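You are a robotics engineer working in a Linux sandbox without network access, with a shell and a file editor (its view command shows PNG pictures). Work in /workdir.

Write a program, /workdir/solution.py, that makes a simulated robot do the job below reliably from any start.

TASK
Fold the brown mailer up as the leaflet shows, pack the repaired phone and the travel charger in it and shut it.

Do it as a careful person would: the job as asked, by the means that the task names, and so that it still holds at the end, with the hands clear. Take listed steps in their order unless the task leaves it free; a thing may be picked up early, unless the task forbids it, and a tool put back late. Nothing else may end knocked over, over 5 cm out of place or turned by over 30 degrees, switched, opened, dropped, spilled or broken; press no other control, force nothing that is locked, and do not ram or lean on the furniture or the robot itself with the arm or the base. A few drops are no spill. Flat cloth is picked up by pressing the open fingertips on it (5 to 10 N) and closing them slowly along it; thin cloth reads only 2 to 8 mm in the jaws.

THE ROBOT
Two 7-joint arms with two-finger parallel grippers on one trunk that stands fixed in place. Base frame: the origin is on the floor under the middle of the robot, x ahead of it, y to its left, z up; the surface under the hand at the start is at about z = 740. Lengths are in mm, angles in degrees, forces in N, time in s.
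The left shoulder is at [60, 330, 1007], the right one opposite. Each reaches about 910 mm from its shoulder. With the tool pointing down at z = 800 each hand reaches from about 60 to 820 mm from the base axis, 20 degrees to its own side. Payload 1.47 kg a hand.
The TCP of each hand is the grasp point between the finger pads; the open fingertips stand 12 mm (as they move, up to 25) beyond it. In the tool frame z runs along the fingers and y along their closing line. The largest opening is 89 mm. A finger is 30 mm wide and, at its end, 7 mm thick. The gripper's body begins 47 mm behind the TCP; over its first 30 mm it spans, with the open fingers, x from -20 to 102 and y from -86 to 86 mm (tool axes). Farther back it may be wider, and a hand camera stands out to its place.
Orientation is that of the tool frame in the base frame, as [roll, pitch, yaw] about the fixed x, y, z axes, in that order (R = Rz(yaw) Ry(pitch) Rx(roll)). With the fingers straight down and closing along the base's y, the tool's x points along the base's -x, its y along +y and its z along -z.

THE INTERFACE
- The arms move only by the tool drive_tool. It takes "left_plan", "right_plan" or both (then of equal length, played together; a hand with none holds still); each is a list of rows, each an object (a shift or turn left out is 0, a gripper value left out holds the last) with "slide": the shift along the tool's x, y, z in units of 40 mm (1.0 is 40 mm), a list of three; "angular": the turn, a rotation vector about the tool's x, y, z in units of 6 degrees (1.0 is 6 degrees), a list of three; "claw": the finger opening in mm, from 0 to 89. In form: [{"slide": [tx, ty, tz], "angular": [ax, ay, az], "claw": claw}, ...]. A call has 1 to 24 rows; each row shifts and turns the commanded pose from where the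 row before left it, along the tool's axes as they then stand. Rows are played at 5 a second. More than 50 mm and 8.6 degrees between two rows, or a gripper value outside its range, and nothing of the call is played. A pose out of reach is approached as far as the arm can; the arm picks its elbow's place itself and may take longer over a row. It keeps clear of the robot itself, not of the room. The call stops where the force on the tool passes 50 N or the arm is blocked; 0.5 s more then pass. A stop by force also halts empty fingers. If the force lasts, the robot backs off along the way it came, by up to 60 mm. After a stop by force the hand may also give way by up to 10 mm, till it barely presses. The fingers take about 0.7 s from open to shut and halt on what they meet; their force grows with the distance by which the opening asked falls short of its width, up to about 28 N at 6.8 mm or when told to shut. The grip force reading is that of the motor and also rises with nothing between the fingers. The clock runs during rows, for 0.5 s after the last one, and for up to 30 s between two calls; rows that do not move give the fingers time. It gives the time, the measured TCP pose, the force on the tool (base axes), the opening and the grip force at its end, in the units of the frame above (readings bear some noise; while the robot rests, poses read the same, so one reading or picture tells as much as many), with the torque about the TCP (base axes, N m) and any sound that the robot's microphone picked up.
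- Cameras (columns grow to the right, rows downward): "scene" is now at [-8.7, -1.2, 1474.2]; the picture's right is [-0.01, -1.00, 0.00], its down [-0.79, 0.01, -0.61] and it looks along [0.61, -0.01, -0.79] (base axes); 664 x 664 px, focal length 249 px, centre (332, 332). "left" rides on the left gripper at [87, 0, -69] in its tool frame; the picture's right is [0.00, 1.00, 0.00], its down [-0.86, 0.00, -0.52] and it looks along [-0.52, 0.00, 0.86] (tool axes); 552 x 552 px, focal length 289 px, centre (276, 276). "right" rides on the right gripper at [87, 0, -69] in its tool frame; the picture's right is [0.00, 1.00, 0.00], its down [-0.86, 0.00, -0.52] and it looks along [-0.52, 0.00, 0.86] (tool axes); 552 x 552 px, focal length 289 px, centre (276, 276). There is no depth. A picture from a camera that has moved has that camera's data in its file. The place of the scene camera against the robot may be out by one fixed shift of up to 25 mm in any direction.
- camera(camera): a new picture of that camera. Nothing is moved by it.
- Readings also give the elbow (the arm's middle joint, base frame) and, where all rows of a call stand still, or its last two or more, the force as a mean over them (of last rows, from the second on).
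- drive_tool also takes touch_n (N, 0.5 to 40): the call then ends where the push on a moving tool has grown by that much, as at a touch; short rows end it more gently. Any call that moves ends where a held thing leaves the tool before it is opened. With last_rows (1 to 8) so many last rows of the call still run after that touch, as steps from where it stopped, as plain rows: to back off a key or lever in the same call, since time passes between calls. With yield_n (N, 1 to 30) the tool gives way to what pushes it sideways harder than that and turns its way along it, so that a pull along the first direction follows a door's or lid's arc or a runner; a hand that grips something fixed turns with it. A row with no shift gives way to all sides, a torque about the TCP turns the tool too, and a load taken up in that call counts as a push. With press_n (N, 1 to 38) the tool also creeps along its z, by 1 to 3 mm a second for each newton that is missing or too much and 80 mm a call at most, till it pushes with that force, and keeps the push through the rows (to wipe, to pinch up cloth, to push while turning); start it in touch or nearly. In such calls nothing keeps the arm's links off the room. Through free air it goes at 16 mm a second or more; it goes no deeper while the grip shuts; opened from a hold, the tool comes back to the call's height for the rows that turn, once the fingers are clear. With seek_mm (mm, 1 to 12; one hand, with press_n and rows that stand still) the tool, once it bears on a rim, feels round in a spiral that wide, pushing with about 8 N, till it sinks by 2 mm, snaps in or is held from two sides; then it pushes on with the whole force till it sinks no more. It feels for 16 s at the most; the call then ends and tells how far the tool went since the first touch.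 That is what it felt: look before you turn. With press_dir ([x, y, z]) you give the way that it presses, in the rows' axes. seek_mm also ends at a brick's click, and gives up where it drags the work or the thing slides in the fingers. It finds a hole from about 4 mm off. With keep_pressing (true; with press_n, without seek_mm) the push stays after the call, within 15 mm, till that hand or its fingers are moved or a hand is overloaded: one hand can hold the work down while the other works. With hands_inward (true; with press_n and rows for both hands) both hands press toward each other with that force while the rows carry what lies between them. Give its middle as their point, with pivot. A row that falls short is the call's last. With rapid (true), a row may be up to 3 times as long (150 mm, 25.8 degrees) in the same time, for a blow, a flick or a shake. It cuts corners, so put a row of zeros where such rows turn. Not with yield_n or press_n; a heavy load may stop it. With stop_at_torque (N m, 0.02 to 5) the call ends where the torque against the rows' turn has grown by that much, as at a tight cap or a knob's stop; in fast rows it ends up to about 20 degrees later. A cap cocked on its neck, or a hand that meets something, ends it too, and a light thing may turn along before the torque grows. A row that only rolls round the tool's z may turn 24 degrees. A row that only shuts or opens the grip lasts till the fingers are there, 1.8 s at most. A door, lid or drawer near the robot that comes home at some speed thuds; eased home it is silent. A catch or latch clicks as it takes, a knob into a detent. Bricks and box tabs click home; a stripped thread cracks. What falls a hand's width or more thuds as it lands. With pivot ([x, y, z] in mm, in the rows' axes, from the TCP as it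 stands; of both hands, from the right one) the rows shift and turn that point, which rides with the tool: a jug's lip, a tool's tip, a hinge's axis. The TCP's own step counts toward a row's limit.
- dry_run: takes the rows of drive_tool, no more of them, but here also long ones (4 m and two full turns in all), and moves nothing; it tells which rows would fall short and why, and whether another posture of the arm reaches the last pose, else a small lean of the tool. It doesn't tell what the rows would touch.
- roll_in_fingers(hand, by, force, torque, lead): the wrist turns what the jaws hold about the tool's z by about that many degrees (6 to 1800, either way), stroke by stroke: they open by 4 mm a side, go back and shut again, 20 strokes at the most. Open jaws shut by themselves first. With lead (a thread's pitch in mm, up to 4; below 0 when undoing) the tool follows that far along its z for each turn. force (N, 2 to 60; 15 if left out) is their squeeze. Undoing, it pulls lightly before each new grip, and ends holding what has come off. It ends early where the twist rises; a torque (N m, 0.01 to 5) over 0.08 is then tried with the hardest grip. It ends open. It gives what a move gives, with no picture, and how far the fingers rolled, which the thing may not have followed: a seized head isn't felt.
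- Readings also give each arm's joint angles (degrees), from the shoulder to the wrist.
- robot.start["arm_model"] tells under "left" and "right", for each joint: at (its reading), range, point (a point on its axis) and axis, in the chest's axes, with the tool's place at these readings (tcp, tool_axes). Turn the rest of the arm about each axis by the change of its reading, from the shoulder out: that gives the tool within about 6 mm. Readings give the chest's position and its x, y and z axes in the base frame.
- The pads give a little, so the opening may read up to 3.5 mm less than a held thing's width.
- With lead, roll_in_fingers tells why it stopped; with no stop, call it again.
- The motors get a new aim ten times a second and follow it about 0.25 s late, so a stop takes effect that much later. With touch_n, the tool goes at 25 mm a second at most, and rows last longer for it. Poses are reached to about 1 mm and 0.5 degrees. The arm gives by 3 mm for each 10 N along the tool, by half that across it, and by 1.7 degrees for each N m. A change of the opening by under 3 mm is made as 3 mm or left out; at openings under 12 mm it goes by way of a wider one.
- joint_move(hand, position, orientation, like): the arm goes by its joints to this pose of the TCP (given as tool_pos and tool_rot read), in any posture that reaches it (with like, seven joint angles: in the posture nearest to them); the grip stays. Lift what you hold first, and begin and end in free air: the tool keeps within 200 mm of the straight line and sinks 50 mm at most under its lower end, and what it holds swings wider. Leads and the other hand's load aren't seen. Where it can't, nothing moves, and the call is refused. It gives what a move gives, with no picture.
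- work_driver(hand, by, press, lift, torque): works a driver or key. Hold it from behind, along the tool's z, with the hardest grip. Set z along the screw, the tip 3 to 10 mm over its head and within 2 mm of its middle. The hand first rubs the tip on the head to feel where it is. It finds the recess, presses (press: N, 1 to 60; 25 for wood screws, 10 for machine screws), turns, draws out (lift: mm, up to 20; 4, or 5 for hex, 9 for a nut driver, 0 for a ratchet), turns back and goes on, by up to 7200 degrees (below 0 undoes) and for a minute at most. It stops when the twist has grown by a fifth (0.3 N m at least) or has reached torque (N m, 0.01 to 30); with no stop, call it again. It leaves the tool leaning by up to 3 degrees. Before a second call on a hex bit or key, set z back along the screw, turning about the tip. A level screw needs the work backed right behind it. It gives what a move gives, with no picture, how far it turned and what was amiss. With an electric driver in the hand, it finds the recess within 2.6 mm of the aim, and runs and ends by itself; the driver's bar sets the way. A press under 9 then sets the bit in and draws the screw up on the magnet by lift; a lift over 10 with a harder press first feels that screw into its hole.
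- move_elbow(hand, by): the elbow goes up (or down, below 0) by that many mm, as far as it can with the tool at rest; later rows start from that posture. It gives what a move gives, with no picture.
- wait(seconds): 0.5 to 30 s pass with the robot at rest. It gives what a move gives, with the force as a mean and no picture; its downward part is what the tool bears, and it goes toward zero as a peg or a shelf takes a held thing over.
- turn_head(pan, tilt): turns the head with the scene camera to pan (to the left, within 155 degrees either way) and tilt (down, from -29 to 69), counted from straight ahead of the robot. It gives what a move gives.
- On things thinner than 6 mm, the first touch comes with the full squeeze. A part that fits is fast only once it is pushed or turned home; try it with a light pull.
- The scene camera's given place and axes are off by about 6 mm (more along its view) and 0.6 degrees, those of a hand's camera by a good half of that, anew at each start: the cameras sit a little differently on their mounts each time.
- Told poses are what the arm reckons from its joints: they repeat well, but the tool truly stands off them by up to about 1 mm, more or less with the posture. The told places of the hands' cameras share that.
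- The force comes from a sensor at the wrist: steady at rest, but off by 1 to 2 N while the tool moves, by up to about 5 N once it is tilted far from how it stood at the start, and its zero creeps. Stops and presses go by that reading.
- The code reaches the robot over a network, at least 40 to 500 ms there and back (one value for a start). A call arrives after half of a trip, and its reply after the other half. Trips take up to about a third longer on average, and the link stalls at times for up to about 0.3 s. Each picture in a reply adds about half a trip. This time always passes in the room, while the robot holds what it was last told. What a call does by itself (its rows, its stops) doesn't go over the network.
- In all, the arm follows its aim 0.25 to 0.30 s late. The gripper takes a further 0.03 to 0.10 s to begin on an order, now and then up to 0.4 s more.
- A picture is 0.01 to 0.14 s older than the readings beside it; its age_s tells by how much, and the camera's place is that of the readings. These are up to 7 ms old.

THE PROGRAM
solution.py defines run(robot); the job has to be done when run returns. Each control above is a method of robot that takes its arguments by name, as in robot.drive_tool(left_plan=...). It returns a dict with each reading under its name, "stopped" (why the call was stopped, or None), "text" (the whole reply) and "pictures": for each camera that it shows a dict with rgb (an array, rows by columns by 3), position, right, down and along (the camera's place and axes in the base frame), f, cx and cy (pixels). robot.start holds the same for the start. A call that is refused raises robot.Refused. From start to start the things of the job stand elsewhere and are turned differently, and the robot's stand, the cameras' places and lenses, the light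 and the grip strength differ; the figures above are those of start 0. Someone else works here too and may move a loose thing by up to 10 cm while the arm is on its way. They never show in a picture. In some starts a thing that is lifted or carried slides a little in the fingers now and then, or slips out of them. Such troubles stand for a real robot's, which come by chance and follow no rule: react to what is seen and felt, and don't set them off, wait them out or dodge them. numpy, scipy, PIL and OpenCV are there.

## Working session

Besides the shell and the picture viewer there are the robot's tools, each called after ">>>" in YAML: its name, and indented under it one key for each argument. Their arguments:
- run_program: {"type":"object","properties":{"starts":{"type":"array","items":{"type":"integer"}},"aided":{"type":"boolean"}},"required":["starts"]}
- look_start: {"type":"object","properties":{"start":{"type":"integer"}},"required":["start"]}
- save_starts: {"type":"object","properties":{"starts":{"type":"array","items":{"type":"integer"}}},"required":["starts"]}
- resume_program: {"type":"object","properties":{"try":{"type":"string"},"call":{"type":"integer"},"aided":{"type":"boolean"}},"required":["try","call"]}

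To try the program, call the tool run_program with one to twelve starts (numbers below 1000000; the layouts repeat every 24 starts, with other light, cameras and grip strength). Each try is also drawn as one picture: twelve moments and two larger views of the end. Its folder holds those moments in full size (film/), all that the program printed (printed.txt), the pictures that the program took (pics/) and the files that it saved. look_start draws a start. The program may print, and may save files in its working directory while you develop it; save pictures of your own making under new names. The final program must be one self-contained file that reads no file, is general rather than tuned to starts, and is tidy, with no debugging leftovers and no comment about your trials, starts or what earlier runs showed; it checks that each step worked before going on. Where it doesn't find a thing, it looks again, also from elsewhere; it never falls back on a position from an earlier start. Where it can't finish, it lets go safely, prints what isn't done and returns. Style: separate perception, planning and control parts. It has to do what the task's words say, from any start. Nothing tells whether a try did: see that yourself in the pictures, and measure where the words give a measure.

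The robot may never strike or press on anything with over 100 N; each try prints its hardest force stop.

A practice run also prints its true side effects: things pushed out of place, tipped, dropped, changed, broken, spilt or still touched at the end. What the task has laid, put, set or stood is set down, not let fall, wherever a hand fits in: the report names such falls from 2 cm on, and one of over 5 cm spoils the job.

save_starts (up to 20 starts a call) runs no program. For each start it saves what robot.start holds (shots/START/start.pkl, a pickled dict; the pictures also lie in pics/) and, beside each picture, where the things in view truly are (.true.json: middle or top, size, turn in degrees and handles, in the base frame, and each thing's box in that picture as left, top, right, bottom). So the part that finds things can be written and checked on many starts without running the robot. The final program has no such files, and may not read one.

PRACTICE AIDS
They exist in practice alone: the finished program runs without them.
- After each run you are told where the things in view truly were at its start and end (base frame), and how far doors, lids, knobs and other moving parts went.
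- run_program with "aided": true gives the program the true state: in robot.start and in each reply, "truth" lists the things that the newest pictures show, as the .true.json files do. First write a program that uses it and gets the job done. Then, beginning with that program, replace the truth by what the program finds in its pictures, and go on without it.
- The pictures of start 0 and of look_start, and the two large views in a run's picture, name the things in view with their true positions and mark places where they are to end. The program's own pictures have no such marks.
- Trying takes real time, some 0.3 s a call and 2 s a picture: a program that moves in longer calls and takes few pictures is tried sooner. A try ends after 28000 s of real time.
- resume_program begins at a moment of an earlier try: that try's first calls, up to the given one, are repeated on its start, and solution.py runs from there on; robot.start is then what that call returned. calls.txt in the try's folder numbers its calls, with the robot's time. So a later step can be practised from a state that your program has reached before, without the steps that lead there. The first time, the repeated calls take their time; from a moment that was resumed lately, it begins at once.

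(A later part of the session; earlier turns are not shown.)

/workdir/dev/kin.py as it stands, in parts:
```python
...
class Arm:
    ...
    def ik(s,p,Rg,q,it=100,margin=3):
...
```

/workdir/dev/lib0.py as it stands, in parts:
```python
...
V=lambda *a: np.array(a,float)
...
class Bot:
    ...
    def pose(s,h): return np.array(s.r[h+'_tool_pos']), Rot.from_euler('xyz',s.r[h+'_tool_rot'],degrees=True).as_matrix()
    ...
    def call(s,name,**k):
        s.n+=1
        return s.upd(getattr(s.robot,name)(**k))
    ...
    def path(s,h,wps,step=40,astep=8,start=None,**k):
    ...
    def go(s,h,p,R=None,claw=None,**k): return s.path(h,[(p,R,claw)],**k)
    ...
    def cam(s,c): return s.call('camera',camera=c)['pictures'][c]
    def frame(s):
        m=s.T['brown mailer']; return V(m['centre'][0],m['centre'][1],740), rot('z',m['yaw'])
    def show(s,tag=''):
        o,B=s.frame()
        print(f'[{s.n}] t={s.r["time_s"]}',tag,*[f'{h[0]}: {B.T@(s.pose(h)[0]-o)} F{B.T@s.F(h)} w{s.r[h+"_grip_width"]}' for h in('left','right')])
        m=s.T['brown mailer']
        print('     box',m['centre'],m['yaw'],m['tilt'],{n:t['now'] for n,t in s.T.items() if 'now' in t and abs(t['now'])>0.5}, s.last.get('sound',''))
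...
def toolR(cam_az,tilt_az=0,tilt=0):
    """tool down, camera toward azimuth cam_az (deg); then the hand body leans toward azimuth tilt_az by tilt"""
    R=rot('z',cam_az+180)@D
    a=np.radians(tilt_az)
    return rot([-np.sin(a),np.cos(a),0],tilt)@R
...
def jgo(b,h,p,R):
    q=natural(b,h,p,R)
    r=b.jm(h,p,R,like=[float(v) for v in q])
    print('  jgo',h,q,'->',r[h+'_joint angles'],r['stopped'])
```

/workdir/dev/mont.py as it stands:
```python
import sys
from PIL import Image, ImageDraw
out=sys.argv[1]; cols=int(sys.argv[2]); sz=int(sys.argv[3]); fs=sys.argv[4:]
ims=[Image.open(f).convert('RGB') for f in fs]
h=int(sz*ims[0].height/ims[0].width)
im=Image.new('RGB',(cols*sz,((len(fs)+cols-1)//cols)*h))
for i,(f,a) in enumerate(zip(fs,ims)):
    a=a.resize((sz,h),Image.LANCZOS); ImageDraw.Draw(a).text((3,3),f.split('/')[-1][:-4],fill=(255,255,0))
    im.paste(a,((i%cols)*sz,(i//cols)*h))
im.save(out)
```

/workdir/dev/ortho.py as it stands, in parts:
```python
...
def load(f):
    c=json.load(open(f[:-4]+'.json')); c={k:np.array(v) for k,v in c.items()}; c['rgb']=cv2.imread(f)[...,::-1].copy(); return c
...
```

>>> run_program:
  starts: [9]
  aided: true

```text
start 9: the program crashed; ended at 6 s after 2 calls; force stops 0; side effects: none; picture: runs/007_start9/film.png
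truly, at the start (base frame, mm): brown mailer middle [566.0, 38.0, 741.0], turned -69.0 degrees; repaired phone middle [728.0, -282.0, 748.0], turned 112.0 degrees; brown mailer inside top [569.0, 40.0, 743.0], turned -69.0 degrees; travel charger middle [763.0, -177.0, 750.0], turned -32.0 degrees; brown mailer left front ear middle [443.0, 120.0, 741.0], turned to -0.0 degrees (shut 90.0, open 0.0); brown mailer left wall top middle [508.0, 191.0, 741.0], turned to 0.0 degrees (shut 90.0, open 0.0); brown mailer left inner wall middle [496.0, 222.0, 741.0], turned to 0.0 degrees (shut 90.0, open 0.0); brown mailer left outer wall middle [520.0, 159.0, 741.0], turned to -0.0 degrees (shut 90.0, open 0.0); brown mailer front wall middle [485.0, 8.0, 741.0], turned to 0.0 degrees (shut 90.0, open 0.0); brown mailer left back ear middle [603.0, 181.0, 741.0], turned to 0.0 degrees (shut 90.0, open 0.0); brown mailer right front ear middle [528.0, -104.0, 741.0], turned to -0.0 degrees (shut 90.0, open 0.0); brown mailer back wall middle [647.0, 69.0, 741.0], turned to -0.0 degrees (shut 90.0, open 0.0); brown mailer left lid wing middle [688.0, 202.0, 741.0], turned to 0.0 degrees (shut 90.0, open 0.0); brown mailer right inner wall middle [635.0, -145.0, 741.0], turned to 0.0 degrees (shut 90.0, open 0.0); brown mailer right wall top middle [624.0, -114.0, 741.0], turned to 0.0 degrees (shut 90.0, open 0.0); brown mailer lid middle [727.0, 100.0, 741.0], turned to -0.0 degrees (shut 90.0, open 0.0)
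truly, at the end (base frame, mm): brown mailer middle [566.0, 38.0, 741.0], turned -69.0 degrees; repaired phone middle [728.0, -282.0, 748.0], turned 112.0 degrees; brown mailer inside top [569.0, 40.0, 743.0], turned -69.0 degrees; travel charger middle [763.0, -177.0, 750.0], turned -32.0 degrees; brown mailer left front ear middle [443.0, 120.0, 741.0], turned to -0.0 degrees (shut 90.0, open 0.0); brown mailer left outer wall middle [520.0, 159.0, 741.0], turned to -0.0 degrees (shut 90.0, open 0.0); brown mailer left wall top middle [508.0, 191.0, 741.0], turned to 0.0 degrees (shut 90.0, open 0.0); brown mailer left inner wall middle [496.0, 222.0, 741.0], turned to 0.0 degrees (shut 90.0, open 0.0); brown mailer front wall middle [485.0, 8.0, 741.0], turned to 0.0 degrees (shut 90.0, open 0.0); brown mailer left back ear middle [603.0, 181.0, 741.0], turned to 0.0 degrees (shut 90.0, open 0.0); brown mailer back wall middle [647.0, 69.0, 741.0], turned to -0.0 degrees (shut 90.0, open 0.0); brown mailer right front ear middle [528.0, -104.0, 741.0], turned to -0.0 degrees (shut 90.0, open 0.0); brown mailer left lid wing middle [688.0, 202.0, 741.0], turned to 0.0 degrees (shut 90.0, open 0.0); brown mailer right outer wall middle [611.0, -82.0, 741.0], turned to -0.0 degrees (shut 90.0, open 0.0); brown mailer lid middle [727.0, 100.0, 741.0], turned to -0.0 degrees (shut 90.0, open 0.0); brown mailer right back ear middle [688.0, -43.0, 741.0], turned to 0.0 degrees (shut 90.0, open 0.0)
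truly, parts that move: brown mailer left front ear turns from 90 (shut) to 0 (open) degrees: -0 at the start, -0 to -0 on the way, -0 at the end; brown mailer left wall top turns from 90 (shut) to 0 (open) degrees: 0 at the start, 0 to 0 on the way, 0 at the end; brown mailer left inner wall turns from 90 (shut) to 0 (open) degrees: 0 at the start, 0 to 0 on the way, 0 at the end; brown mailer left outer wall turns from 90 (shut) to 0 (open) degrees: -0 at the start, -0 to -0 on the way, -0 at the end; brown mailer front wall turns from 90 (shut) to 0 (open) degrees: 0 at the start, 0 to 0 on the way, 0 at the end; brown mailer left back ear turns from 90 (shut) to 0 (open) degrees: 0 at the start, 0 to 0 on the way, 0 at the end; brown mailer right front ear turns from 90 (shut) to 0 (open) degrees: -0 at the start, -0 to -0 on the way, -0 at the end; brown mailer back wall turns from 90 (shut) to 0 (open) degrees: -0 at the start, -0 to -0 on the way, -0 at the end
  jgo left [ 26.9  -5.4   0.2 124.2   0.   61.2 117.1] -> [20.9, -5.5, 6.1, 124.2, 0.7, 61.2, 116.3] None
[0. 1. 0.]
[-0.  1. -0.]
Traceback (most recent call last):
  File "solution.py", line 10, in run
    jgo(b,'right',V(450,-60,900),Rr)
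    ~~~^^^^^^^^^^^^^^^^^^^^^^^^^^^^^
  File "/workdir/dev/lib0.py", line 77, in jgo
    r=b.jm(h,p,R,like=[float(v) for v in q])
  File "/workdir/dev/lib0.py", line 50, in jm
    return s.call('joint_move',hand=h,position=list(map(float,p)),orientation=list(map(float,Rot.from_matrix(R).as_euler('xyz',degrees=True))),**k)
           ~~~~~~^^^^^^^^^^^^^^^^^^^^^^^^^^^^^^^^^^^^^^^^^^^^^^^^^^^^^^^^^^^^^^^^^^^^^^^^^^^^^^^^^^^^^^^^^^^^^^^^^^^^^^^^^^^^^^^^^^^^^^^^^^^^^^^^^^
  File "/workdir/dev/lib0.py", line 25, in call
    return s.upd(getattr(s.robot,name)(**k))
                 ~~~~~~~~~~~~~~~~~~~~~^^^^^
Refused: it found no way there; nothing moved
```

```bash
cd /workdir; cat > solution.py <<'E'
import sys; sys.path.insert(0,'/workdir/dev')
from lib0 import *
def run(robot):
    b=Bot(robot); o,B=b.frame(); yaw=-69
    W=lambda x,y,z: o+B@V(x,y,z)
    jgo(b,'left',V(450,130,1000),toolR(90))
    try:
        jgo(b,'right',V(450,-60,1000),toolR(-90,-90,60))
        for a in (90,0):
            for w in (89,0):
                b.go('left',V(450,130,890),toolR(a),claw=w)
                b.call('wait',seconds=1)
                b.cam('right'); print(b.pose('left')[0],b.r['left_grip_width'])
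        b.go('left',V(450,230,950),toolR(yaw+180))
        b.go('right',V(450,-160,1000),toolR(-90))
    except robot.Refused as e: print(e)
    RL=toolR(yaw+180,yaw+180,20); RR=toolR(yaw)
    b.go('left',W(-60,20,80),RL,claw=0)
    b.go('right',W(55,-130,80),RR,claw=0)
    b.go('left',W(-60,20,38)); b.go('left',W(-60,20,20),touch_n=3,step=4); b.show('Ltouch')
    b.call('drive_tool',left_plan=[{}]*5,press_n=12,keep_pressing=True); b.show('press')
    b.go('right',W(55,-130,32)); b.go('right',W(55,-130,15),touch_n=2,step=2); b.show('Rtouch')
    z=b.pose('right')[0][2]-740
    b.call('drive_tool',right_plan=[{}]*2); b.show('still')
    b.go('right',W(55,-130,z+1)); b.show('up')
    b.go('right',W(55,-118,z+1),touch_n=3,step=1); b.show('edge')
    p=B.T@(b.pose('right')[0]-o)
    r=60.5+1.5
    for a in (3,6,10,15,20,30,40,50,60):
        t=np.radians(a)
        b.go('right',W(55,p[1]+1.0+r*(1-np.cos(t)),p[2]+r*np.sin(t)),RR,step=3); b.show(f'a{a}')
    b.cam('right'); b.cam('scene')
    b.go('right',W(55,-140,p[2]+50),RR,step=10); b.show('off')
    b.call('wait',seconds=3); b.show('w3')
    b.call('wait',seconds=10); b.show('w10')
E
```

```text
(no output)
```

>>> run_program:
  starts: [9]
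  aided: true

```text
start 9: the program ran to its end; ended at 73 s after 40 calls; force stops 0; side effects: mailer is still touched; picture: runs/008_start9/film.png
truly, at the start (base frame, mm): brown mailer middle [566.0, 38.0, 741.0], turned -69.0 degrees; repaired phone middle [728.0, -282.0, 748.0], turned 112.0 degrees; brown mailer inside top [569.0, 40.0, 743.0], turned -69.0 degrees; travel charger middle [763.0, -177.0, 750.0], turned -32.0 degrees; brown mailer left front ear middle [443.0, 120.0, 741.0], turned to -0.0 degrees (shut 90.0, open 0.0); brown mailer left wall top middle [508.0, 191.0, 741.0], turned to 0.0 degrees (shut 90.0, open 0.0); brown mailer left inner wall middle [496.0, 222.0, 741.0], turned to 0.0 degrees (shut 90.0, open 0.0); brown mailer left outer wall middle [520.0, 159.0, 741.0], turned to -0.0 degrees (shut 90.0, open 0.0); brown mailer front wall middle [485.0, 8.0, 741.0], turned to 0.0 degrees (shut 90.0, open 0.0); brown mailer left back ear middle [603.0, 181.0, 741.0], turned to 0.0 degrees (shut 90.0, open 0.0); brown mailer right front ear middle [528.0, -104.0, 741.0], turned to -0.0 degrees (shut 90.0, open 0.0); brown mailer back wall middle [647.0, 69.0, 741.0], turned to -0.0 degrees (shut 90.0, open 0.0); brown mailer left lid wing middle [688.0, 202.0, 741.0], turned to 0.0 degrees (shut 90.0, open 0.0); brown mailer right inner wall middle [635.0, -145.0, 741.0], turned to 0.0 degrees (shut 90.0, open 0.0); brown mailer right wall top middle [624.0, -114.0, 741.0], turned to 0.0 degrees (shut 90.0, open 0.0); brown mailer lid middle [727.0, 100.0, 741.0], turned to -0.0 degrees (shut 90.0, open 0.0)
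truly, at the end (base frame, mm): brown mailer middle [568.0, 36.0, 741.0], turned -69.0 degrees; repaired phone middle [728.0, -282.0, 748.0], turned 112.0 degrees; brown mailer inside top [572.0, 38.0, 743.0], turned -69.0 degrees; travel charger middle [763.0, -177.0, 750.0], turned -32.0 degrees; brown mailer left outer wall middle [522.0, 157.0, 742.0], turned to 0.0 degrees (shut 90.0, open 0.0); brown mailer left back ear middle [605.0, 179.0, 742.0], turned to 0.0 degrees (shut 90.0, open 0.0); brown mailer back wall middle [649.0, 68.0, 741.0], turned to 0.0 degrees (shut 90.0, open 0.0); brown mailer front wall middle [487.0, 6.0, 742.0], turned to 0.0 degrees (shut 90.0, open 0.0); brown mailer left wall top middle [510.0, 189.0, 742.0], turned to -0.0 degrees (shut 90.0, open 0.0); brown mailer right front ear middle [531.0, -106.0, 742.0], turned to 0.0 degrees (shut 90.0, open 0.0); brown mailer left front ear middle [445.0, 118.0, 742.0], turned to 0.0 degrees (shut 90.0, open 0.0); brown mailer left inner wall middle [498.0, 220.0, 742.0], turned to -0.0 degrees (shut 90.0, open 0.0); brown mailer left lid wing middle [691.0, 200.0, 742.0], turned to 0.0 degrees (shut 90.0, open 0.0); brown mailer lid middle [729.0, 98.0, 741.0], turned to -0.0 degrees (shut 90.0, open 0.0); brown mailer right outer wall middle [614.0, -84.0, 742.0], turned to -0.0 degrees (shut 90.0, open 0.0); brown mailer right wall top middle [626.0, -116.0, 742.0], turned to 0.0 degrees (shut 90.0, open 0.0)
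truly, parts that move: brown mailer left front ear turns from 90 (shut) to 0 (open) degrees: -0 at the start, -0 to -0 on the way, 0 at the end; brown mailer left wall top turns from 90 (shut) to 0 (open) degrees: 0 at the start, 0 to 0 on the way, -0 at the end; brown mailer left inner wall turns from 90 (shut) to 0 (open) degrees: 0 at the start, 0 to 0 on the way, -0 at the end; brown mailer left outer wall turns from 90 (shut) to 0 (open) degrees: -0 at the start, -0 to -0 on the way, 0 at the end; brown mailer front wall turns from 90 (shut) to 0 (open) degrees: 0 at the start, 0 to 0 on the way, 0 at the end; brown mailer left back ear turns from 90 (shut) to 0 (open) degrees: 0 at the start, 0 to 0 on the way, 0 at the end; brown mailer right front ear turns from 90 (shut) to 0 (open) degrees: -0 at the start, -0 to -0 on the way, 0 at the end; brown mailer back wall turns from 90 (shut) to 0 (open) degrees: -0 at the start, -0 to -0 on the way, 0 at the end
  box [568.0, 37.0, 741.0] -69.0 0 {} 
[24] t=43.0 still l: [-60.   19.7  30.5] F[-4.1 -3.  12.1] w0.0 r: [  53.1 -131.2   24.6] F[0.1 0.2 1.5] w0.0
     box [568.0, 37.0, 741.0] -69.0 0 {} 
[25] t=43.8 up l: [-60.   19.7  30.5] F[-4.1 -3.2 12.5] w0.0 r: [  53.1 -131.9   24.6] F[-0.1  0.1  0. ] w0.0
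     box [568.0, 37.0, 741.0] -69.0 0 {} 
  STOP right stopped in row 10 (right hand): the force on the tool changed by as much as was asked; the commanded pose now lies on the row's line, as far along as the tool got
[26] t=46.4 edge l: [-59.9  19.7  30.5] F[-3.9 -3.  12.1] w0.0 r: [  53.1 -123.    26.7] F[0.1 0.1 2.3] w0.0
     box [568.0, 37.0, 741.0] -69.0 0 {} 
[27] t=47.4 a3 l: [-59.9  19.8  30.5] F[-3.5 -3.  11.8] w0.0 r: [  53.  -123.4   28.6] F[-0.2 -0.2 -0.1] w0.0
     box [568.0, 37.0, 741.0] -69.0 0 {} 
[28] t=48.4 a6 l: [-59.9  19.8  30.5] F[-4.  -3.3 12.5] w0.0 r: [  53.7 -120.9   33.3] F[-0.1  0.1 -0.2] w0.0
     box [568.0, 37.0, 741.0] -69.0 0 {} 
[29] t=49.4 a10 l: [-59.9  19.8  30.5] F[-4.2 -3.2 12.2] w0.0 r: [  53.5 -121.1   37.8] F[-0.1 -0.1 -0.1] w0.0
     box [568.0, 37.0, 741.0] -69.0 0 {} 
[30] t=50.3 a15 l: [-59.9  19.8  30.5] F[-3.5 -2.5 10.6] w0.0 r: [  53.7 -119.6   42.9] F[-0.1  0.1 -0.2] w0.0
     box [568.0, 37.0, 741.0] -69.0 0 {} 
[31] t=51.3 a20 l: [-59.9  19.8  30.6] F[-3.8 -2.5 10.7] w0.0 r: [  53.  -118.4   48. ] F[-0.  -0.1 -0.1] w0.0
     box [568.0, 37.0, 741.0] -69.0 0 {} 
[32] t=52.7 a30 l: [-59.9  19.8  30.6] F[-3.5 -2.8 10.5] w0.0 r: [  53.4 -113.4   57.5] F[ 0.   0.  -0.1] w0.0
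     box [568.0, 37.0, 741.0] -69.0 0 {} 
[33] t=54.1 a40 l: [-59.9  19.8  30.5] F[-4.1 -3.2 12.2] w0.0 r: [  53.7 -107.6   66.2] F[ 0.   0.  -0.2] w0.0
     box [568.0, 37.0, 741.0] -69.0 0 {} 
[34] t=55.5 a50 l: [-59.9  19.9  30.5] F[-4.1 -3.1 12.1] w0.0 r: [  52.9 -100.    73.9] F[ 0.1 -0.  -0.3] w0.0
     box [568.0, 37.0, 741.0] -69.0 0 {} 
[35] t=56.9 a60 l: [-59.8  19.8  30.5] F[-4.1 -3.  12.1] w0.0 r: [ 52.9 -91.2  81.1] F[ 0.2 -0.1 -0.2] w0.0
     box [568.0, 37.0, 741.0] -69.0 0 {} 
[38] t=58.9 off l: [-59.8  19.8  30.5] F[-4.2 -3.  12.1] w0.0 r: [  53.8 -141.8   76.2] F[-0.   0.2 -0.1] w0.0
     box [568.0, 37.0, 741.0] -69.0 0 {} 
[39] t=62.5 w3 l: [-59.8  19.8  30.5] F[-4.1 -3.1 12. ] w0.0 r: [  53.8 -141.6   76.2] F[-0.1  0.4 -0.1] w0.0
     box [568.0, 37.0, 741.0] -69.0 0 {} 
[40] t=73.1 w10 l: [-60.5  20.3  30.5] F[-3.7 -2.9 12. ] w0.0 r: [  52.9 -141.1   76.2] F[-0.   0.2 -0.2] w0.0
     box [568.0, 36.0, 741.0] -69.0 0 {}
```

```bash
cd /workdir; head -22 runs/008_start9/printed.txt | cut -c1-200; ls runs/008_start9/pics | grep png | tr '\n' ' '; python3 dev/mont.py dev/a.png 3 552 $(ls runs/008_start9/pics/*.png | tail -6)
```

```text
  jgo left [ 27.4  -7.1  -0.2 119.3  -0.   67.8 117.2] -> [23.9, -7.1, 3.1, 119.2, 0.2, 68.0, 116.9] None
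  jgo right [ 14.4  -7.4  -1.3 135.1  71.8  62.4  60.3] -> [17.3, -7.4, -4.1, 135.2, 71.5, 62.2, 60.3] None
[449.8 130.  889.2] 88.7
[450.3 130.  890.5] 0.0
[450.6 130.  890.5] 88.3
[449.7 129.8 889.6] 0.0
  STOP left stopped in row 4 (left hand): the force on the tool changed by as much as was asked; the commanded pose now lies on the row's line, as far along as the tool got
[20] t=36.9 Ltouch l: [-60.5  20.4  31. ] F[-0.5 -0.4  0.6] w0.0 r: [  55.7 -131.2   80.3] F[-0.2  0.1  0.1] w0.0
     box [566.0, 38.0, 741.0] -69.0 0 {} 
[21] t=38.5 press l: [-60.1  19.6  30.5] F[-4.  -3.4 12.2] w0.0 r: [  54.  -132.9   80.5] F[-0.2  0.1  0.1] w0.0
     box [568.0, 37.0, 741.0] -69.0 0 {} 
  STOP right stopped in row 6 (right hand): the force on the tool changed by as much as was asked; the commanded pose now lies on the row's line, as far along as the tool got
[23] t=41.3 Rtouch l: [-60.   19.7  30.5] F[-4.  -3.1 12.4] w0.0 r: [  53.1 -132.2   24.7] F[-0.1  0.1  0. ] w0.0
     box [568.0, 37.0, 741.0] -69.0 0 {} 
[24] t=43.0 still l: [-60.   19.7  30.5] F[-4.1 -3.  12.1] w0.0 r: [  53.1 -131.2   24.6] F[0.1 0.2 1.5] w0.0
     box [568.0, 37.0, 741.0] -69.0 0 {} 
[25] t=43.8 up l: [-60.   19.7  30.5] F[-4.1 -3.2 12.5] w0.0 r: [  53.1 -131.9   24.6] F[-0.1  0.1  0. ] w0.0
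     box [568.0, 37.0, 741.0] -69.0 0 {} 
  STOP right stopped in row 10 (right hand): the force on the tool changed by as much as was asked; the commanded pose now lies on the row's line, as far along as the tool got
[26] t=46.4 edge l: [-59.9  19.7  30.5] F[-3.9 -3.  12.1] w0.0 r: [  53.1 -123.    26.7] F[0.1 0.1 2.3] w0.0
     box [568.0, 37.0, 741.0] -69.0 0 {} 
[27] t=47.4 a3 l: [-59.9  19.8  30.5] F[-3.5 -3.  11.8] w0.0 r: [  53.  -123.4   28.6] F[-0.2 -0.2 -0.1] w0.0
000_left.png 000_right.png 000_scene.png 007_right.png 010_right.png 014_right.png 017_right.png 044_right.png 045_scene.png 
```

View /workdir/dev/a.png

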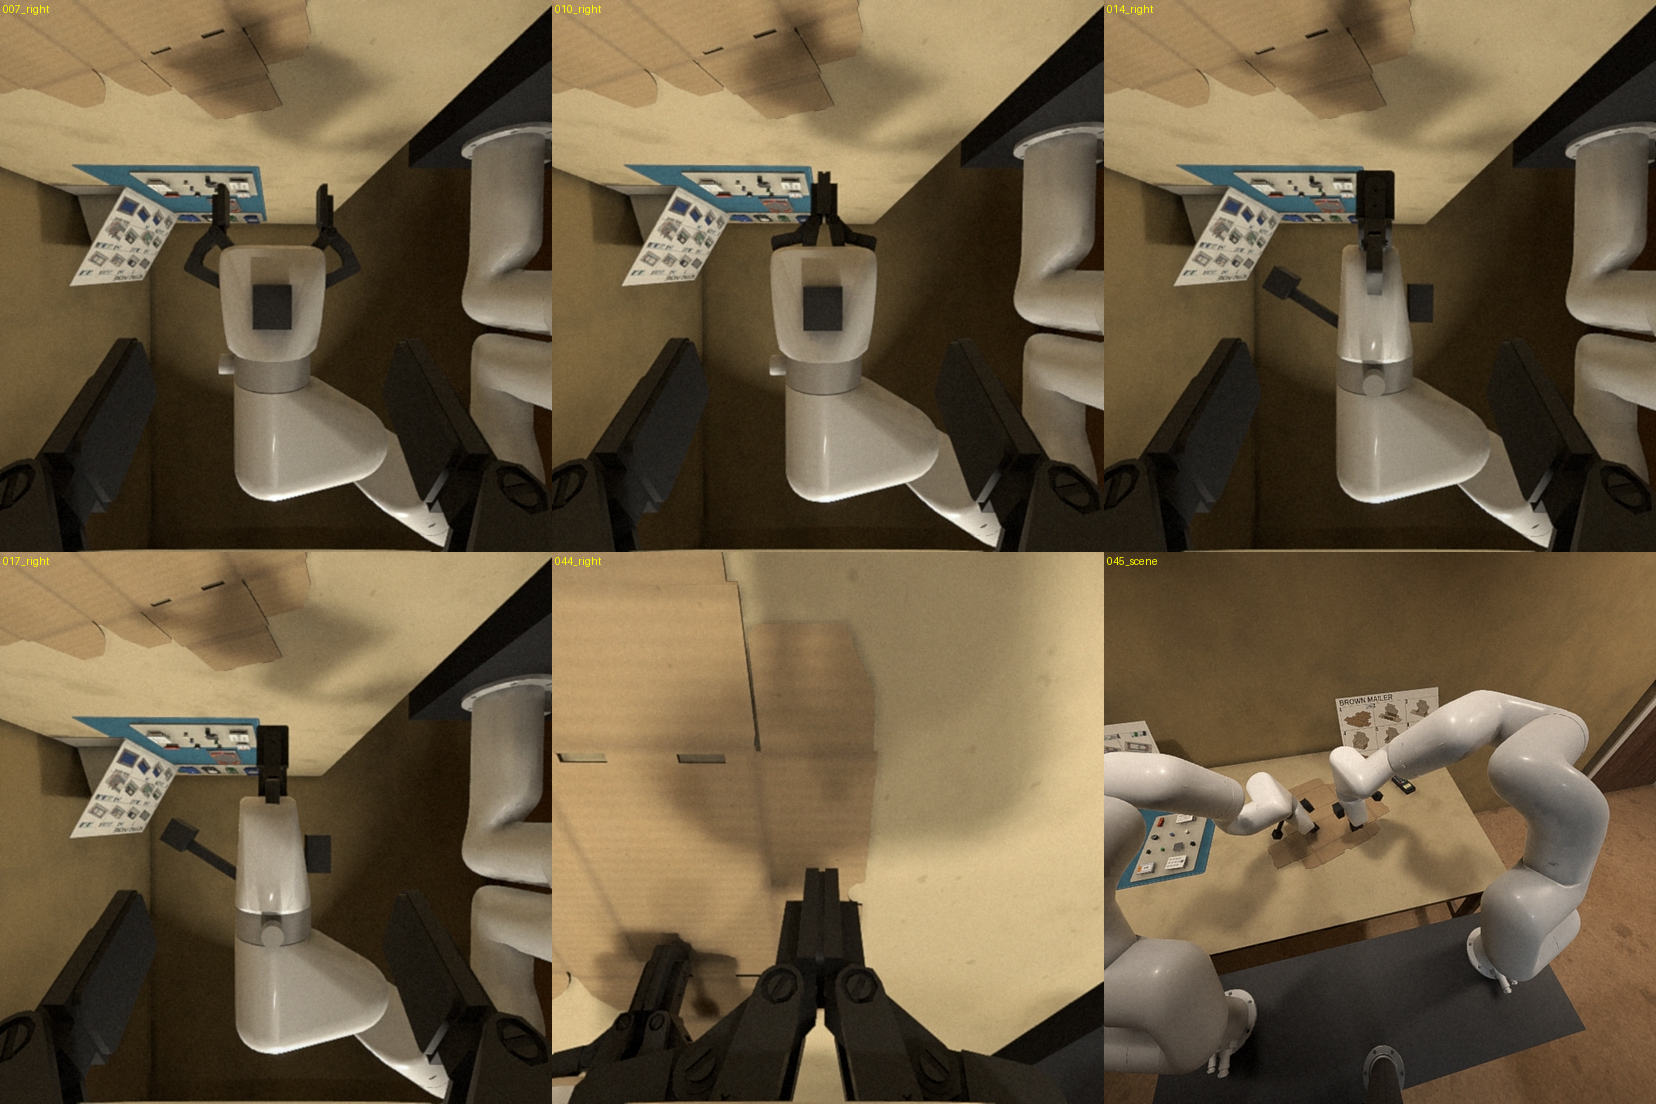

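```bash
cd /workdir; cat > dev/lib0.py <<'E'
import numpy as np, time, json
from scipy.spatial.transform import Rotation as Rot
from kin import Arm
np.set_printoptions(precision=1,suppress=True,linewidth=200)
def rot(ax,deg):
    ax={'x':[1,0,0],'y':[0,1,0],'z':[0,0,1]}[ax] if isinstance(ax,str) else ax
    ax=np.array(ax,float); return Rot.from_rotvec(ax/np.linalg.norm(ax)*np.radians(deg)).as_matrix()
D=np.diag([-1.,1,-1])
V=lambda *a: np.array(a,float)
def tipz(w):
    y=w/2+26.0-35.0
    return 59.1+np.sqrt(55.0**2-y*y)+61-149.8
def toolR(cam_az,tilt_az=0,tilt=0):
    """tool down, camera toward azimuth cam_az (deg); then the hand body leans toward azimuth tilt_az by tilt"""
    R=rot('z',cam_az+180)@D
    a=np.radians(tilt_az)
    return rot([-np.sin(a),np.cos(a),0],tilt)@R
H={'l':'left','r':'right'}
class Bot:
    def __init__(s,robot):
        s.robot=robot; s.r=robot.start; s.T={}; s.upd(robot.start); s.n=0
        s.cmd={h:s.pose(h) for h in H.values()}; s.w={h:s.r[h+'_grip_width'] for h in H.values()}
        import pickle; s.model=pickle.load(open('/workdir/shots/0/start.pkl','rb'))
        s.setframe()
    def setframe(s):
        m=s.T['brown mailer']; s.o,s.B=V(m['centre'][0],m['centre'][1],740), rot('z',m['yaw'])
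    def upd(s,r):
        if 'left_tool_pos' in r: s.r=r
        for t in r.get('truth',[]) or []: s.T[t['name'].replace('brown mailer ','')]=t
        s.last=r
        return r
    def pose(s,h): return np.array(s.r[h+'_tool_pos']), Rot.from_euler('xyz',s.r[h+'_tool_rot'],degrees=True).as_matrix()
    def F(s,h): return np.array(s.r[h+'_contact_force'])
    def call(s,name,**k):
        s.n+=1
        return s.upd(getattr(s.robot,name)(**k))
    def sync(s,h):
        p,R=s.pose(h); f=R.T@s.F(h); s.cmd[h]=(p-R@(f*V(.15,.15,.3)),R)
    def rows(s,p0,R0,p,R,n,claw=None):
        rv=Rot.from_matrix(R0.T@R).as_rotvec(); rows=[];Rc=R0
        for i in range(n):
            rows.append({'slide':[float(v) for v in Rc.T@(p-p0)/n/40],'angular':[float(v) for v in np.degrees(rv)/n/6]})
            if claw is not None: rows[-1]['claw']=float(claw)
            Rc=Rc@Rot.from_rotvec(rv/n).as_matrix()
        return rows
    def tcp(s,p,R,off=(0,0,0)):
        R=s.B@R; return s.o+s.B@np.array(p,float)-R@np.array(off,float),R
    def path(s,paths,step=40,astep=8,**k):
        """paths: hand -> list of (p,R,claw) world TCP poses"""
        hs=list(paths); plans={h:[] for h in hs}; cur={h:s.cmd[h] for h in hs}
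        for i in range(len(paths[hs[0]])):
            n=1
            for h in hs:
                p,R,c=paths[h][i]; p0,R0=cur[h]
                a=np.degrees(np.linalg.norm(Rot.from_matrix(R0.T@R).as_rotvec()))
                n=int(max(n,np.ceil(np.linalg.norm(p-p0)/step),np.ceil(a/astep)))
            for h in hs:
                p,R,c=paths[h][i]; plans[h]+=s.rows(*cur[h],p,R,n,c); cur[h]=(p,R)
                if c is not None: s.w[h]=c
        for i in range(0,len(plans[hs[0]]),24):
            r=s.call('drive_tool',**{h+'_plan':plans[h][i:i+24] for h in hs},**k)
            short=[l for l in r['text'].split('\n') if 'out of reach' in l]
            if short: print('  SHORT',short[0][:220])
            if r['stopped'] or short:
                if r['stopped'] and 'as was asked' not in r['stopped']: print('  STOP',hs,r['stopped'][:150])
                for h in hs: s.sync(h)
                return False
        s.cmd.update(cur)
        if 'press_n' in k:
            for h in hs: s.sync(h)
        return True
    def tipoff(s,w,side=0,dy=0,dz=0,dx=0): return V(dx,side*(w/2+dy),tipz(w)+dz)
    def go(s,h,p,R,w=None,side=0,**k):
        """fingertip point (side 0: between fingers; +-1 pad edge of that finger) to p in box frame"""
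        return s.seq(h,[(p,R,w)],side,**k)
    def seq(s,h,wps,side=0,**k):
        return s.path({h:s.conv(h,wps,side)},**k)
    def conv(s,h,wps,side=0):
        out=[]; w=s.w[h]
        for a in wps:
            c=a[2] if len(a)>2 else None
            if c is not None: w=c
            out.append((*s.tcp(a[0],a[1],s.tipoff(w,side)),c))
        return out
    def where(s,h,side=0,cmd=False):
        p,R=s.cmd[h] if cmd else s.pose(h); return s.B.T@(p+R@s.tipoff(s.r[h+'_grip_width'],side)-s.o)
    def press(s,h,n,rows=5):
        s.call('drive_tool',**{h+'_plan':[{}]*rows},press_n=n,keep_pressing=True); s.sync(h)
    def natural(s,h,p,R):
        arm=Arm(s.model,h); sg=-1 if h=='left' else 1
        sh=arm.pt[0]; w=p-R[:,2]*200; az=np.arctan2(*(w-sh)[1::-1]); best=None
        for q7 in (-2,0,2):
          for q5 in (0,-1,1):
            q,ok=arm.ik(p,R,np.array([sg*az,0.3,0,1.8,q5,1.0,q7]))
            if ok:
                c=abs(q[2])+0.3*abs(q[6])+0.3*abs(q[4])
                if best is None or c<best[0]: best=(c,q)
        return None if best is None else np.degrees(best[1])
    def jgo(s,h,p,R,side=0):
        p,R=s.tcp(p,R,s.tipoff(s.w[h],side)); q=s.natural(h,p,R)
        r=s.call('joint_move',hand=h,position=list(map(float,p)),orientation=list(map(float,Rot.from_matrix(R).as_euler('xyz',degrees=True))),like=[float(v) for v in q])
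        s.cmd[h]=(p,R)
        if r['stopped']: print('  jgo',h,r['stopped']); s.sync(h)
    def cam(s,c): return s.call('camera',camera=c)['pictures'][c]
    def ang(s,n): return s.T[n]['now'] if n in s.T else None
    def show(s,tag='',hs='lr',side=0):
        m=s.T['brown mailer']; d=s.B.T@(V(*m['centre'])-s.o)
        ab=lambda n:''.join(w[0] for w in n.split()).upper()
        snd=[l for l in s.last['text'].split('\n') if 'sound' in l or 'hear' in l or 'click' in l]
        print(f'[{s.n}] {tag}',*[f'{h}{s.where(H[h],side)} e{s.where(H[h],side)-s.where(H[h],side,True)} F{s.B.T@s.F(H[h])}' for h in hs],
          f'box{d[:2]}',m['yaw'],m['tilt'] or '',' '.join(f'{ab(n)}={t["now"]:.0f}' for n,t in s.T.items() if 'now' in t and abs(t['now'])>0.5),*snd)
E
cat > solution.py <<'E'
import sys; sys.path.insert(0,'/workdir/dev')
from lib0 import *
def run(robot):
    b=Bot(robot)
    RL=toolR(180,180,20); RR=toolR(0,-90,10)
    print((RR)[:,1]); sd=1
    b.jgo('left',(-60,20,200),RL); b.jgo('right',(55,-130,200),RR,sd)
    b.go('left',(-60,20,14),RL,0)
    b.go('left',(-60,20,0),RL,touch_n=2,step=4); b.press('left',15); b.show('press','l'); b.setframe()
    b.go('right',(55,-126,8),RR,89,sd); b.show('above','r',sd)
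    b.go('right',(55,-126,-3),RR,None,sd,touch_n=2,step=2); b.show('touch','r',sd)
    z=b.where('right',sd)[2]+0.2
    b.go('right',(55,-126,z),RR,None,sd); b.show('up','r',sd)
    b.go('right',(55,-110,z),RR,None,sd,touch_n=3,step=1); b.show('edge','r',sd)
    p=b.where('right',sd)
    r=60.5-1.0
    def arc(a): t=np.radians(a); return (55,p[1]+1+r*(1-np.cos(t)),z+r*np.sin(t))
    for a in (0,3,6,10,15,20,30,40,50,60):
        b.go('right',arc(a),RR,None,sd,step=3); b.show(f'a{a}','r',sd)
    b.cam('right')
    b.go('right',V(*arc(60))+V(0,-45,0),RR,None,sd,step=10); b.show('off','r',sd)
    b.call('wait',seconds=3); b.show('w3','')
    b.call('wait',seconds=10); b.show('w10','')
E
```

```text
(no output)
```

>>> run_program:
  starts: [9]
  aided: true

```text
start 9: the program ran to its end; ended at 49 s after 23 calls; force stops 0; side effects: mailer is still touched; picture: runs/009_start9/film.png
truly, at the start (base frame, mm): brown mailer middle [566.0, 38.0, 741.0], turned -69.0 degrees; repaired phone middle [728.0, -282.0, 748.0], turned 112.0 degrees; brown mailer inside top [569.0, 40.0, 743.0], turned -69.0 degrees; travel charger middle [763.0, -177.0, 750.0], turned -32.0 degrees; brown mailer left front ear middle [443.0, 120.0, 741.0], turned to -0.0 degrees (shut 90.0, open 0.0); brown mailer left wall top middle [508.0, 191.0, 741.0], turned to 0.0 degrees (shut 90.0, open 0.0); brown mailer left inner wall middle [496.0, 222.0, 741.0], turned to 0.0 degrees (shut 90.0, open 0.0); brown mailer left outer wall middle [520.0, 159.0, 741.0], turned to -0.0 degrees (shut 90.0, open 0.0); brown mailer front wall middle [485.0, 8.0, 741.0], turned to 0.0 degrees (shut 90.0, open 0.0); brown mailer left back ear middle [603.0, 181.0, 741.0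], turned to 0.0 degrees (shut 90.0, open 0.0); brown mailer right front ear middle [528.0, -104.0, 741.0], turned to -0.0 degrees (shut 90.0, open 0.0); brown mailer back wall middle [647.0, 69.0, 741.0], turned to -0.0 degrees (shut 90.0, open 0.0); brown mailer left lid wing middle [688.0, 202.0, 741.0], turned to 0.0 degrees (shut 90.0, open 0.0); brown mailer right inner wall middle [635.0, -145.0, 741.0], turned to 0.0 degrees (shut 90.0, open 0.0); brown mailer right wall top middle [624.0, -114.0, 741.0], turned to 0.0 degrees (shut 90.0, open 0.0); brown mailer lid middle [727.0, 100.0, 741.0], turned to -0.0 degrees (shut 90.0, open 0.0)
truly, at the end (base frame, mm): brown mailer middle [569.0, 36.0, 741.0], turned -69.0 degrees; repaired phone middle [728.0, -282.0, 748.0], turned 112.0 degrees; brown mailer inside top [572.0, 38.0, 743.0], turned -69.0 degrees; travel charger middle [763.0, -177.0, 750.0], turned -32.0 degrees; brown mailer left outer wall middle [523.0, 157.0, 742.0], turned to 0.0 degrees (shut 90.0, open 0.0); brown mailer left back ear middle [606.0, 179.0, 742.0], turned to 0.0 degrees (shut 90.0, open 0.0); brown mailer front wall middle [488.0, 5.0, 742.0], turned to 0.0 degrees (shut 90.0, open 0.0); brown mailer right front ear middle [531.0, -106.0, 742.0], turned to 0.0 degrees (shut 90.0, open 0.0); brown mailer back wall middle [650.0, 67.0, 741.0], turned to 0.0 degrees (shut 90.0, open 0.0); brown mailer left wall top middle [511.0, 188.0, 742.0], turned to -0.0 degrees (shut 90.0, open 0.0); brown mailer left front ear middle [446.0, 118.0, 742.0], turned to 0.0 degrees (shut 90.0, open 0.0); brown mailer left inner wall middle [499.0, 219.0, 742.0], turned to -0.0 degrees (shut 90.0, open 0.0); brown mailer right outer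 wall middle [615.0, -84.0, 742.0], turned to -0.0 degrees (shut 90.0, open 0.0); brown mailer left lid wing middle [691.0, 200.0, 742.0], turned to 0.0 degrees (shut 90.0, open 0.0); brown mailer right wall top middle [627.0, -116.0, 742.0], turned to -0.0 degrees (shut 90.0, open 0.0); brown mailer lid middle [730.0, 98.0, 741.0], turned to -0.0 degrees (shut 90.0, open 0.0)
truly, parts that move: brown mailer left front ear turns from 90 (shut) to 0 (open) degrees: -0 at the start, -0 to -0 on the way, 0 at the end; brown mailer left wall top turns from 90 (shut) to 0 (open) degrees: 0 at the start, 0 to 0 on the way, -0 at the end; brown mailer left inner wall turns from 90 (shut) to 0 (open) degrees: 0 at the start, 0 to 0 on the way, -0 at the end; brown mailer left outer wall turns from 90 (shut) to 0 (open) degrees: -0 at the start, -0 to -0 on the way, 0 at the end; brown mailer front wall turns from 90 (shut) to 0 (open) degrees: 0 at the start, 0 to 0 on the way, 0 at the end; brown mailer left back ear turns from 90 (shut) to 0 (open) degrees: 0 at the start, 0 to 0 on the way, 0 at the end; brown mailer right front ear turns from 90 (shut) to 0 (open) degrees: -0 at the start, -0 to -0 on the way, 0 at the end; brown mailer back wall turns from 90 (shut) to 0 (open) degrees: -0 at the start, -0 to -0 on the way, 0 at the end
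[-0.  -1.  -0.2]
[5] press l[-57.7  22.1   7.4] e[-1.7 -0.5  4.4] F[-6.2 -3.4 14.6] box[1.7 1.5] -69.0  
[6] above r[  54.3 -126.2    7.9] e[-0.7 -0.3  0. ] F[0.  0.1 0.2] box[ 0.9 -0.4] -69.0  
[7] touch r[  54.  -127.3    0.8] e[-0. -0.  0.] F[-0.1 -0.2  0. ] box[ 0.9 -0.4] -69.0  
[8] up r[  54.7 -125.5    0.9] e[-0.3  0.3 -0. ] F[-0.4 -0.2  0.5] box[ 0.9 -0.4] -69.0  
[9] edge r[  54.5 -122.8    0.8] e[-0. -0.  0.] F[-0.2 -0.2  0.1] box[ 0.9 -0.4] -69.0  
[10] a0 r[  55.5 -121.4    1. ] e[0.5 0.3 0. ] F[-0.4 -0.3  0.1] box[ 0.9 -0.4] -69.0  
[11] a3 r[  54.5 -121.     3.5] e[-0.5  0.6 -0.6] F[-0.2 -0.3 -0.1] box[ 0.9 -0.4] -69.0  
[12] a6 r[  55.5 -120.7    6.8] e[ 0.5  0.6 -0.4] F[-0.2 -0.2 -0.1] box[ 0.9 -0.4] -69.0  
[13] a10 r[  55.  -120.1   11.7] e[-0.   0.7  0.4] F[-0.  -0.4  0. ] box[ 0.9 -0.4] -69.0  
[14] a15 r[  55.5 -119.2   16. ] e[ 0.5  0.4 -0.4] F[-0.2 -0.2  0. ] box[1.3 0.6] -69.0  
[15] a20 r[  55.8 -117.9   20.8] e[ 0.8  0.2 -0.5] F[-0.2 -0.3 -0.1] box[1.3 0.6] -69.0  
[16] a30 r[  55.3 -113.5   30.7] e[ 0.3  0.2 -0. ] F[-0.  -0.4 -0.1] box[1.3 0.6] -69.0  
[17] a40 r[  55.6 -107.6   38.9] e[ 0.6  0.1 -0.3] F[ 0.  -0.4 -0.3] box[1.3 0.6] -69.0  
[18] a50 r[  55.4 -100.8   46.1] e[ 0.4 -0.4 -0.4] F[ 0.2 -0.2  0. ] box[1.3 0.6] -69.0  
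[19] a60 r[ 55.4 -92.1  52.2] e[ 0.4 -0.2 -0.3] F[-0.1 -0.3  0. ] box[1.3 0.6] -69.0  
[21] off r[  55.2 -137.6   52.6] e[ 0.2 -0.7  0.1] F[-0.  -0.4 -0.1] box[1.3 0.6] -69.0  
[22] w3 box[1.3 0.6] -69.0  
[23] w10 box[1.3 0.6] -69.0
```

```bash
cd /workdir; python3 - <<'E'
s=open('solution.py').read()
i=s.index("    b.go('right',(55,-110,z)")
s=s[:i]+'''    for y in (-120,-118,-117,-116,-115):
        b.go('right',(55,y,z),RR,None,sd); b.show('edge','lr',sd)
        if (b.B.T@b.F('right'))[1]<-3: break
    r=60.5
    def arc(a): t=np.radians(a); return (55,y+r*(1-np.cos(t)),z+r*np.sin(t))
    for a in (3,6,10,15,20,30,40,50,60):
        b.go('right',arc(a),RR,None,sd,step=3); b.show(f'a{a}','r',sd)
    b.cam('right')
    b.go('right',V(*arc(60))+V(0,-45,0),RR,None,sd,step=10); b.show('off','r',sd)
    b.call('wait',seconds=3); b.show('w3','')
    b.call('wait',seconds=10); b.show('w10','')
'''
open('solution.py','w').write(s)
E
```

```text
(no output)
```

>>> run_program:
  starts: [9]
  aided: true

```text
start 9: the program ran to its end; ended at 51 s after 26 calls; force stops 0; side effects: mailer is still touched; picture: runs/010_start9/film.png
truly, at the start (base frame, mm): brown mailer middle [566.0, 38.0, 741.0], turned -69.0 degrees; repaired phone middle [728.0, -282.0, 748.0], turned 112.0 degrees; brown mailer inside top [569.0, 40.0, 743.0], turned -69.0 degrees; travel charger middle [763.0, -177.0, 750.0], turned -32.0 degrees; brown mailer left front ear middle [443.0, 120.0, 741.0], turned to -0.0 degrees (shut 90.0, open 0.0); brown mailer left wall top middle [508.0, 191.0, 741.0], turned to 0.0 degrees (shut 90.0, open 0.0); brown mailer left inner wall middle [496.0, 222.0, 741.0], turned to 0.0 degrees (shut 90.0, open 0.0); brown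 mailer left outer wall middle [520.0, 159.0, 741.0], turned to -0.0 degrees (shut 90.0, open 0.0); brown mailer front wall middle [485.0, 8.0, 741.0], turned to 0.0 degrees (shut 90.0, open 0.0); brown mailer left back ear middle [603.0, 181.0, 741.0], turned to 0.0 degrees (shut 90.0, open 0.0); brown mailer right front ear middle [528.0, -104.0, 741.0], turned to -0.0 degrees (shut 90.0, open 0.0); brown mailer back wall middle [647.0, 69.0, 741.0], turned to -0.0 degrees (shut 90.0, open 0.0); brown mailer left lid wing middle [688.0, 202.0, 741.0], turned to 0.0 degrees (shut 90.0, open 0.0); brown mailer right inner wall middle [635.0, -145.0, 741.0], turned to 0.0 degrees (shut 90.0, open 0.0); brown mailer right wall top middle [624.0, -114.0, 741.0], turned to 0.0 degrees (shut 90.0, open 0.0); brown mailer lid middle [727.0, 100.0, 741.0], turned to -0.0 degrees (shut 90.0, open 0.0)
truly, at the end (base frame, mm): brown mailer middle [569.0, 36.0, 741.0], turned -69.0 degrees; repaired phone middle [728.0, -282.0, 748.0], turned 112.0 degrees; brown mailer inside top [573.0, 38.0, 743.0], turned -69.0 degrees; travel charger middle [763.0, -177.0, 750.0], turned -32.0 degrees; brown mailer left outer wall middle [523.0, 157.0, 742.0], turned to 0.0 degrees (shut 90.0, open 0.0); brown mailer left back ear middle [606.0, 179.0, 742.0], turned to 0.0 degrees (shut 90.0, open 0.0); brown mailer front wall middle [488.0, 5.0, 742.0], turned to 0.0 degrees (shut 90.0, open 0.0); brown mailer right front ear middle [532.0, -107.0, 742.0], turned to 0.0 degrees (shut 90.0, open 0.0); brown mailer back wall middle [650.0, 67.0, 741.0], turned to 0.0 degrees (shut 90.0, open 0.0); brown mailer left wall top middle [511.0, 188.0, 742.0], turned to -0.0 degrees (shut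 90.0, open 0.0); brown mailer left front ear middle [446.0, 118.0, 742.0], turned to 0.0 degrees (shut 90.0, open 0.0); brown mailer left inner wall middle [499.0, 219.0, 742.0], turned to -0.0 degrees (shut 90.0, open 0.0); brown mailer right outer wall middle [615.0, -84.0, 742.0], turned to -0.0 degrees (shut 90.0, open 0.0); brown mailer right wall top middle [627.0, -116.0, 742.0], turned to 0.0 degrees (shut 90.0, open 0.0); brown mailer left lid wing middle [691.0, 200.0, 742.0], turned to 0.0 degrees (shut 90.0, open 0.0); brown mailer lid middle [730.0, 98.0, 741.0], turned to -0.0 degrees (shut 90.0, open 0.0)
truly, parts that move: brown mailer left front ear turns from 90 (shut) to 0 (open) degrees: -0 at the start, -0 to -0 on the way, 0 at the end; brown mailer left wall top turns from 90 (shut) to 0 (open) degrees: 0 at the start, 0 to 0 on the way, -0 at the end; brown mailer left inner wall turns from 90 (shut) to 0 (open) degrees: 0 at the start, 0 to 0 on the way, -0 at the end; brown mailer left outer wall turns from 90 (shut) to 0 (open) degrees: -0 at the start, -0 to -0 on the way, 0 at the end; brown mailer front wall turns from 90 (shut) to 0 (open) degrees: 0 at the start, 0 to 0 on the way, 0 at the end; brown mailer left back ear turns from 90 (shut) to 0 (open) degrees: 0 at the start, 0 to 0 on the way, 0 at the end; brown mailer right front ear turns from 90 (shut) to 0 (open) degrees: -0 at the start, -0 to -0 on the way, 0 at the end; brown mailer back wall turns from 90 (shut) to 0 (open) degrees: -0 at the start, -0 to -0 on the way, 0 at the end
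[-0.  -1.  -0.2]
[5] press l[-57.7  22.1   7.4] e[-1.7 -0.5  4.4] F[-6.2 -3.4 14.6] box[1.7 1.5] -69.0  
[6] above r[  54.3 -126.2    7.9] e[-0.7 -0.3  0. ] F[0.  0.1 0.2] box[ 0.9 -0.4] -69.0  
[7] touch r[  54.  -127.3    0.8] e[-0. -0.  0.] F[-0.1 -0.2  0. ] box[ 0.9 -0.4] -69.0  
[8] up r[  54.7 -125.5    0.9] e[-0.3  0.3 -0. ] F[-0.4 -0.2  0.5] box[ 0.9 -0.4] -69.0  
[9] edge l[-59.   20.8   7.4] e[-1.4 -0.4  4.4] F[-5.6 -3.  14.4] r[  54.9 -119.     0.7] e[-0.1  0.8 -0.2] F[-0.1 -0.4  0. ] box[ 0.9 -0.4] -69.0  
[10] edge l[-59.   20.7   7.4] e[-1.4 -0.4  4.4] F[-5.4 -3.  14. ] r[  54.6 -117.7    1.2] e[-0.4  0.1  0.3] F[-0.1 -0.4  0.1] box[ 0.9 -0.4] -69.0  
[11] edge l[-59.   20.7   7.4] e[-1.4 -0.4  4.4] F[-5.3 -3.1 14.2] r[  55.  -117.     1.4] e[-0.  -0.1  0.5] F[-0.2 -0.5  0.1] box[ 0.9 -0.4] -69.0  
[12] edge l[-59.   20.9   7.4] e[-1.4 -0.3  4.4] F[-4.8 -2.5 13.8] r[  54.7 -114.8    2.4] e[-0.3  1.   1.5] F[ 0.4 -1.2  2.1] box[1.3 0.6] -69.0  
[13] edge l[-59.   20.9   7.4] e[-1.4 -0.3  4.4] F[-5.2 -2.4 14.1] r[  54.7 -114.6    3. ] e[-0.3  0.2  2. ] F[-0.  -2.6  3.4] box[1.3 0.6] -69.0  
[14] a3 r[  55.1 -113.7    4.1] e[0.1 1.  0. ] F[-0.1 -0.2 -0.1] box[1.3 0.6] -69.0  
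[15] a6 r[  55.  -114.4    7. ] e[-0.   0.1 -0.3] F[-0.1 -0.2  0. ] box[1.3 0.6] -69.0  
[16] a10 r[  54.7 -113.    11.9] e[-0.3  0.9  0.4] F[-0.1 -0.3 -0.2] box[1.3 0.6] -69.0  
[17] a15 r[  54.7 -112.3   16.4] e[-0.3  0.5 -0.2] F[-0.1 -0.3  0.1] box[1.3 0.6] -69.0  
[18] a20 r[  54.1 -110.5   21.3] e[-0.9  0.7 -0.4] F[-0.2 -0.2  0. ] box[1.3 0.6] -69.0  
[19] a30 r[  55.  -106.    31.9] e[-0.   0.7  0.7] F[ 0.1 -0.4 -0.4] box[1.3 0.6] -69.0  
[20] a40 r[  54.6 -100.2   40.4] e[-0.4  0.5  0.5] F[ 0.1 -0.  -0.1] box[1.3 0.6] -69.0  
[21] a50 r[ 55.3 -92.9  47.6] e[0.3 0.3 0.3] F[-0.  -0.4  0. ] box[1.3 0.6] -69.0  
[22] a60 r[ 54.5 -83.8  53.9] e[-0.5  0.8  0.5] F[-0.1 -0.3 -0.1] box[1.3 0.6] -69.0  
[24] off r[  55.2 -128.7   53.8] e[0.2 0.9 0.4] F[-0.1  0.   0. ] box[1.3 0.6] -69.0  
[25] w3 box[1.3 0.6] -69.0  
[26] w10 box[1.3 0.6] -69.0
```

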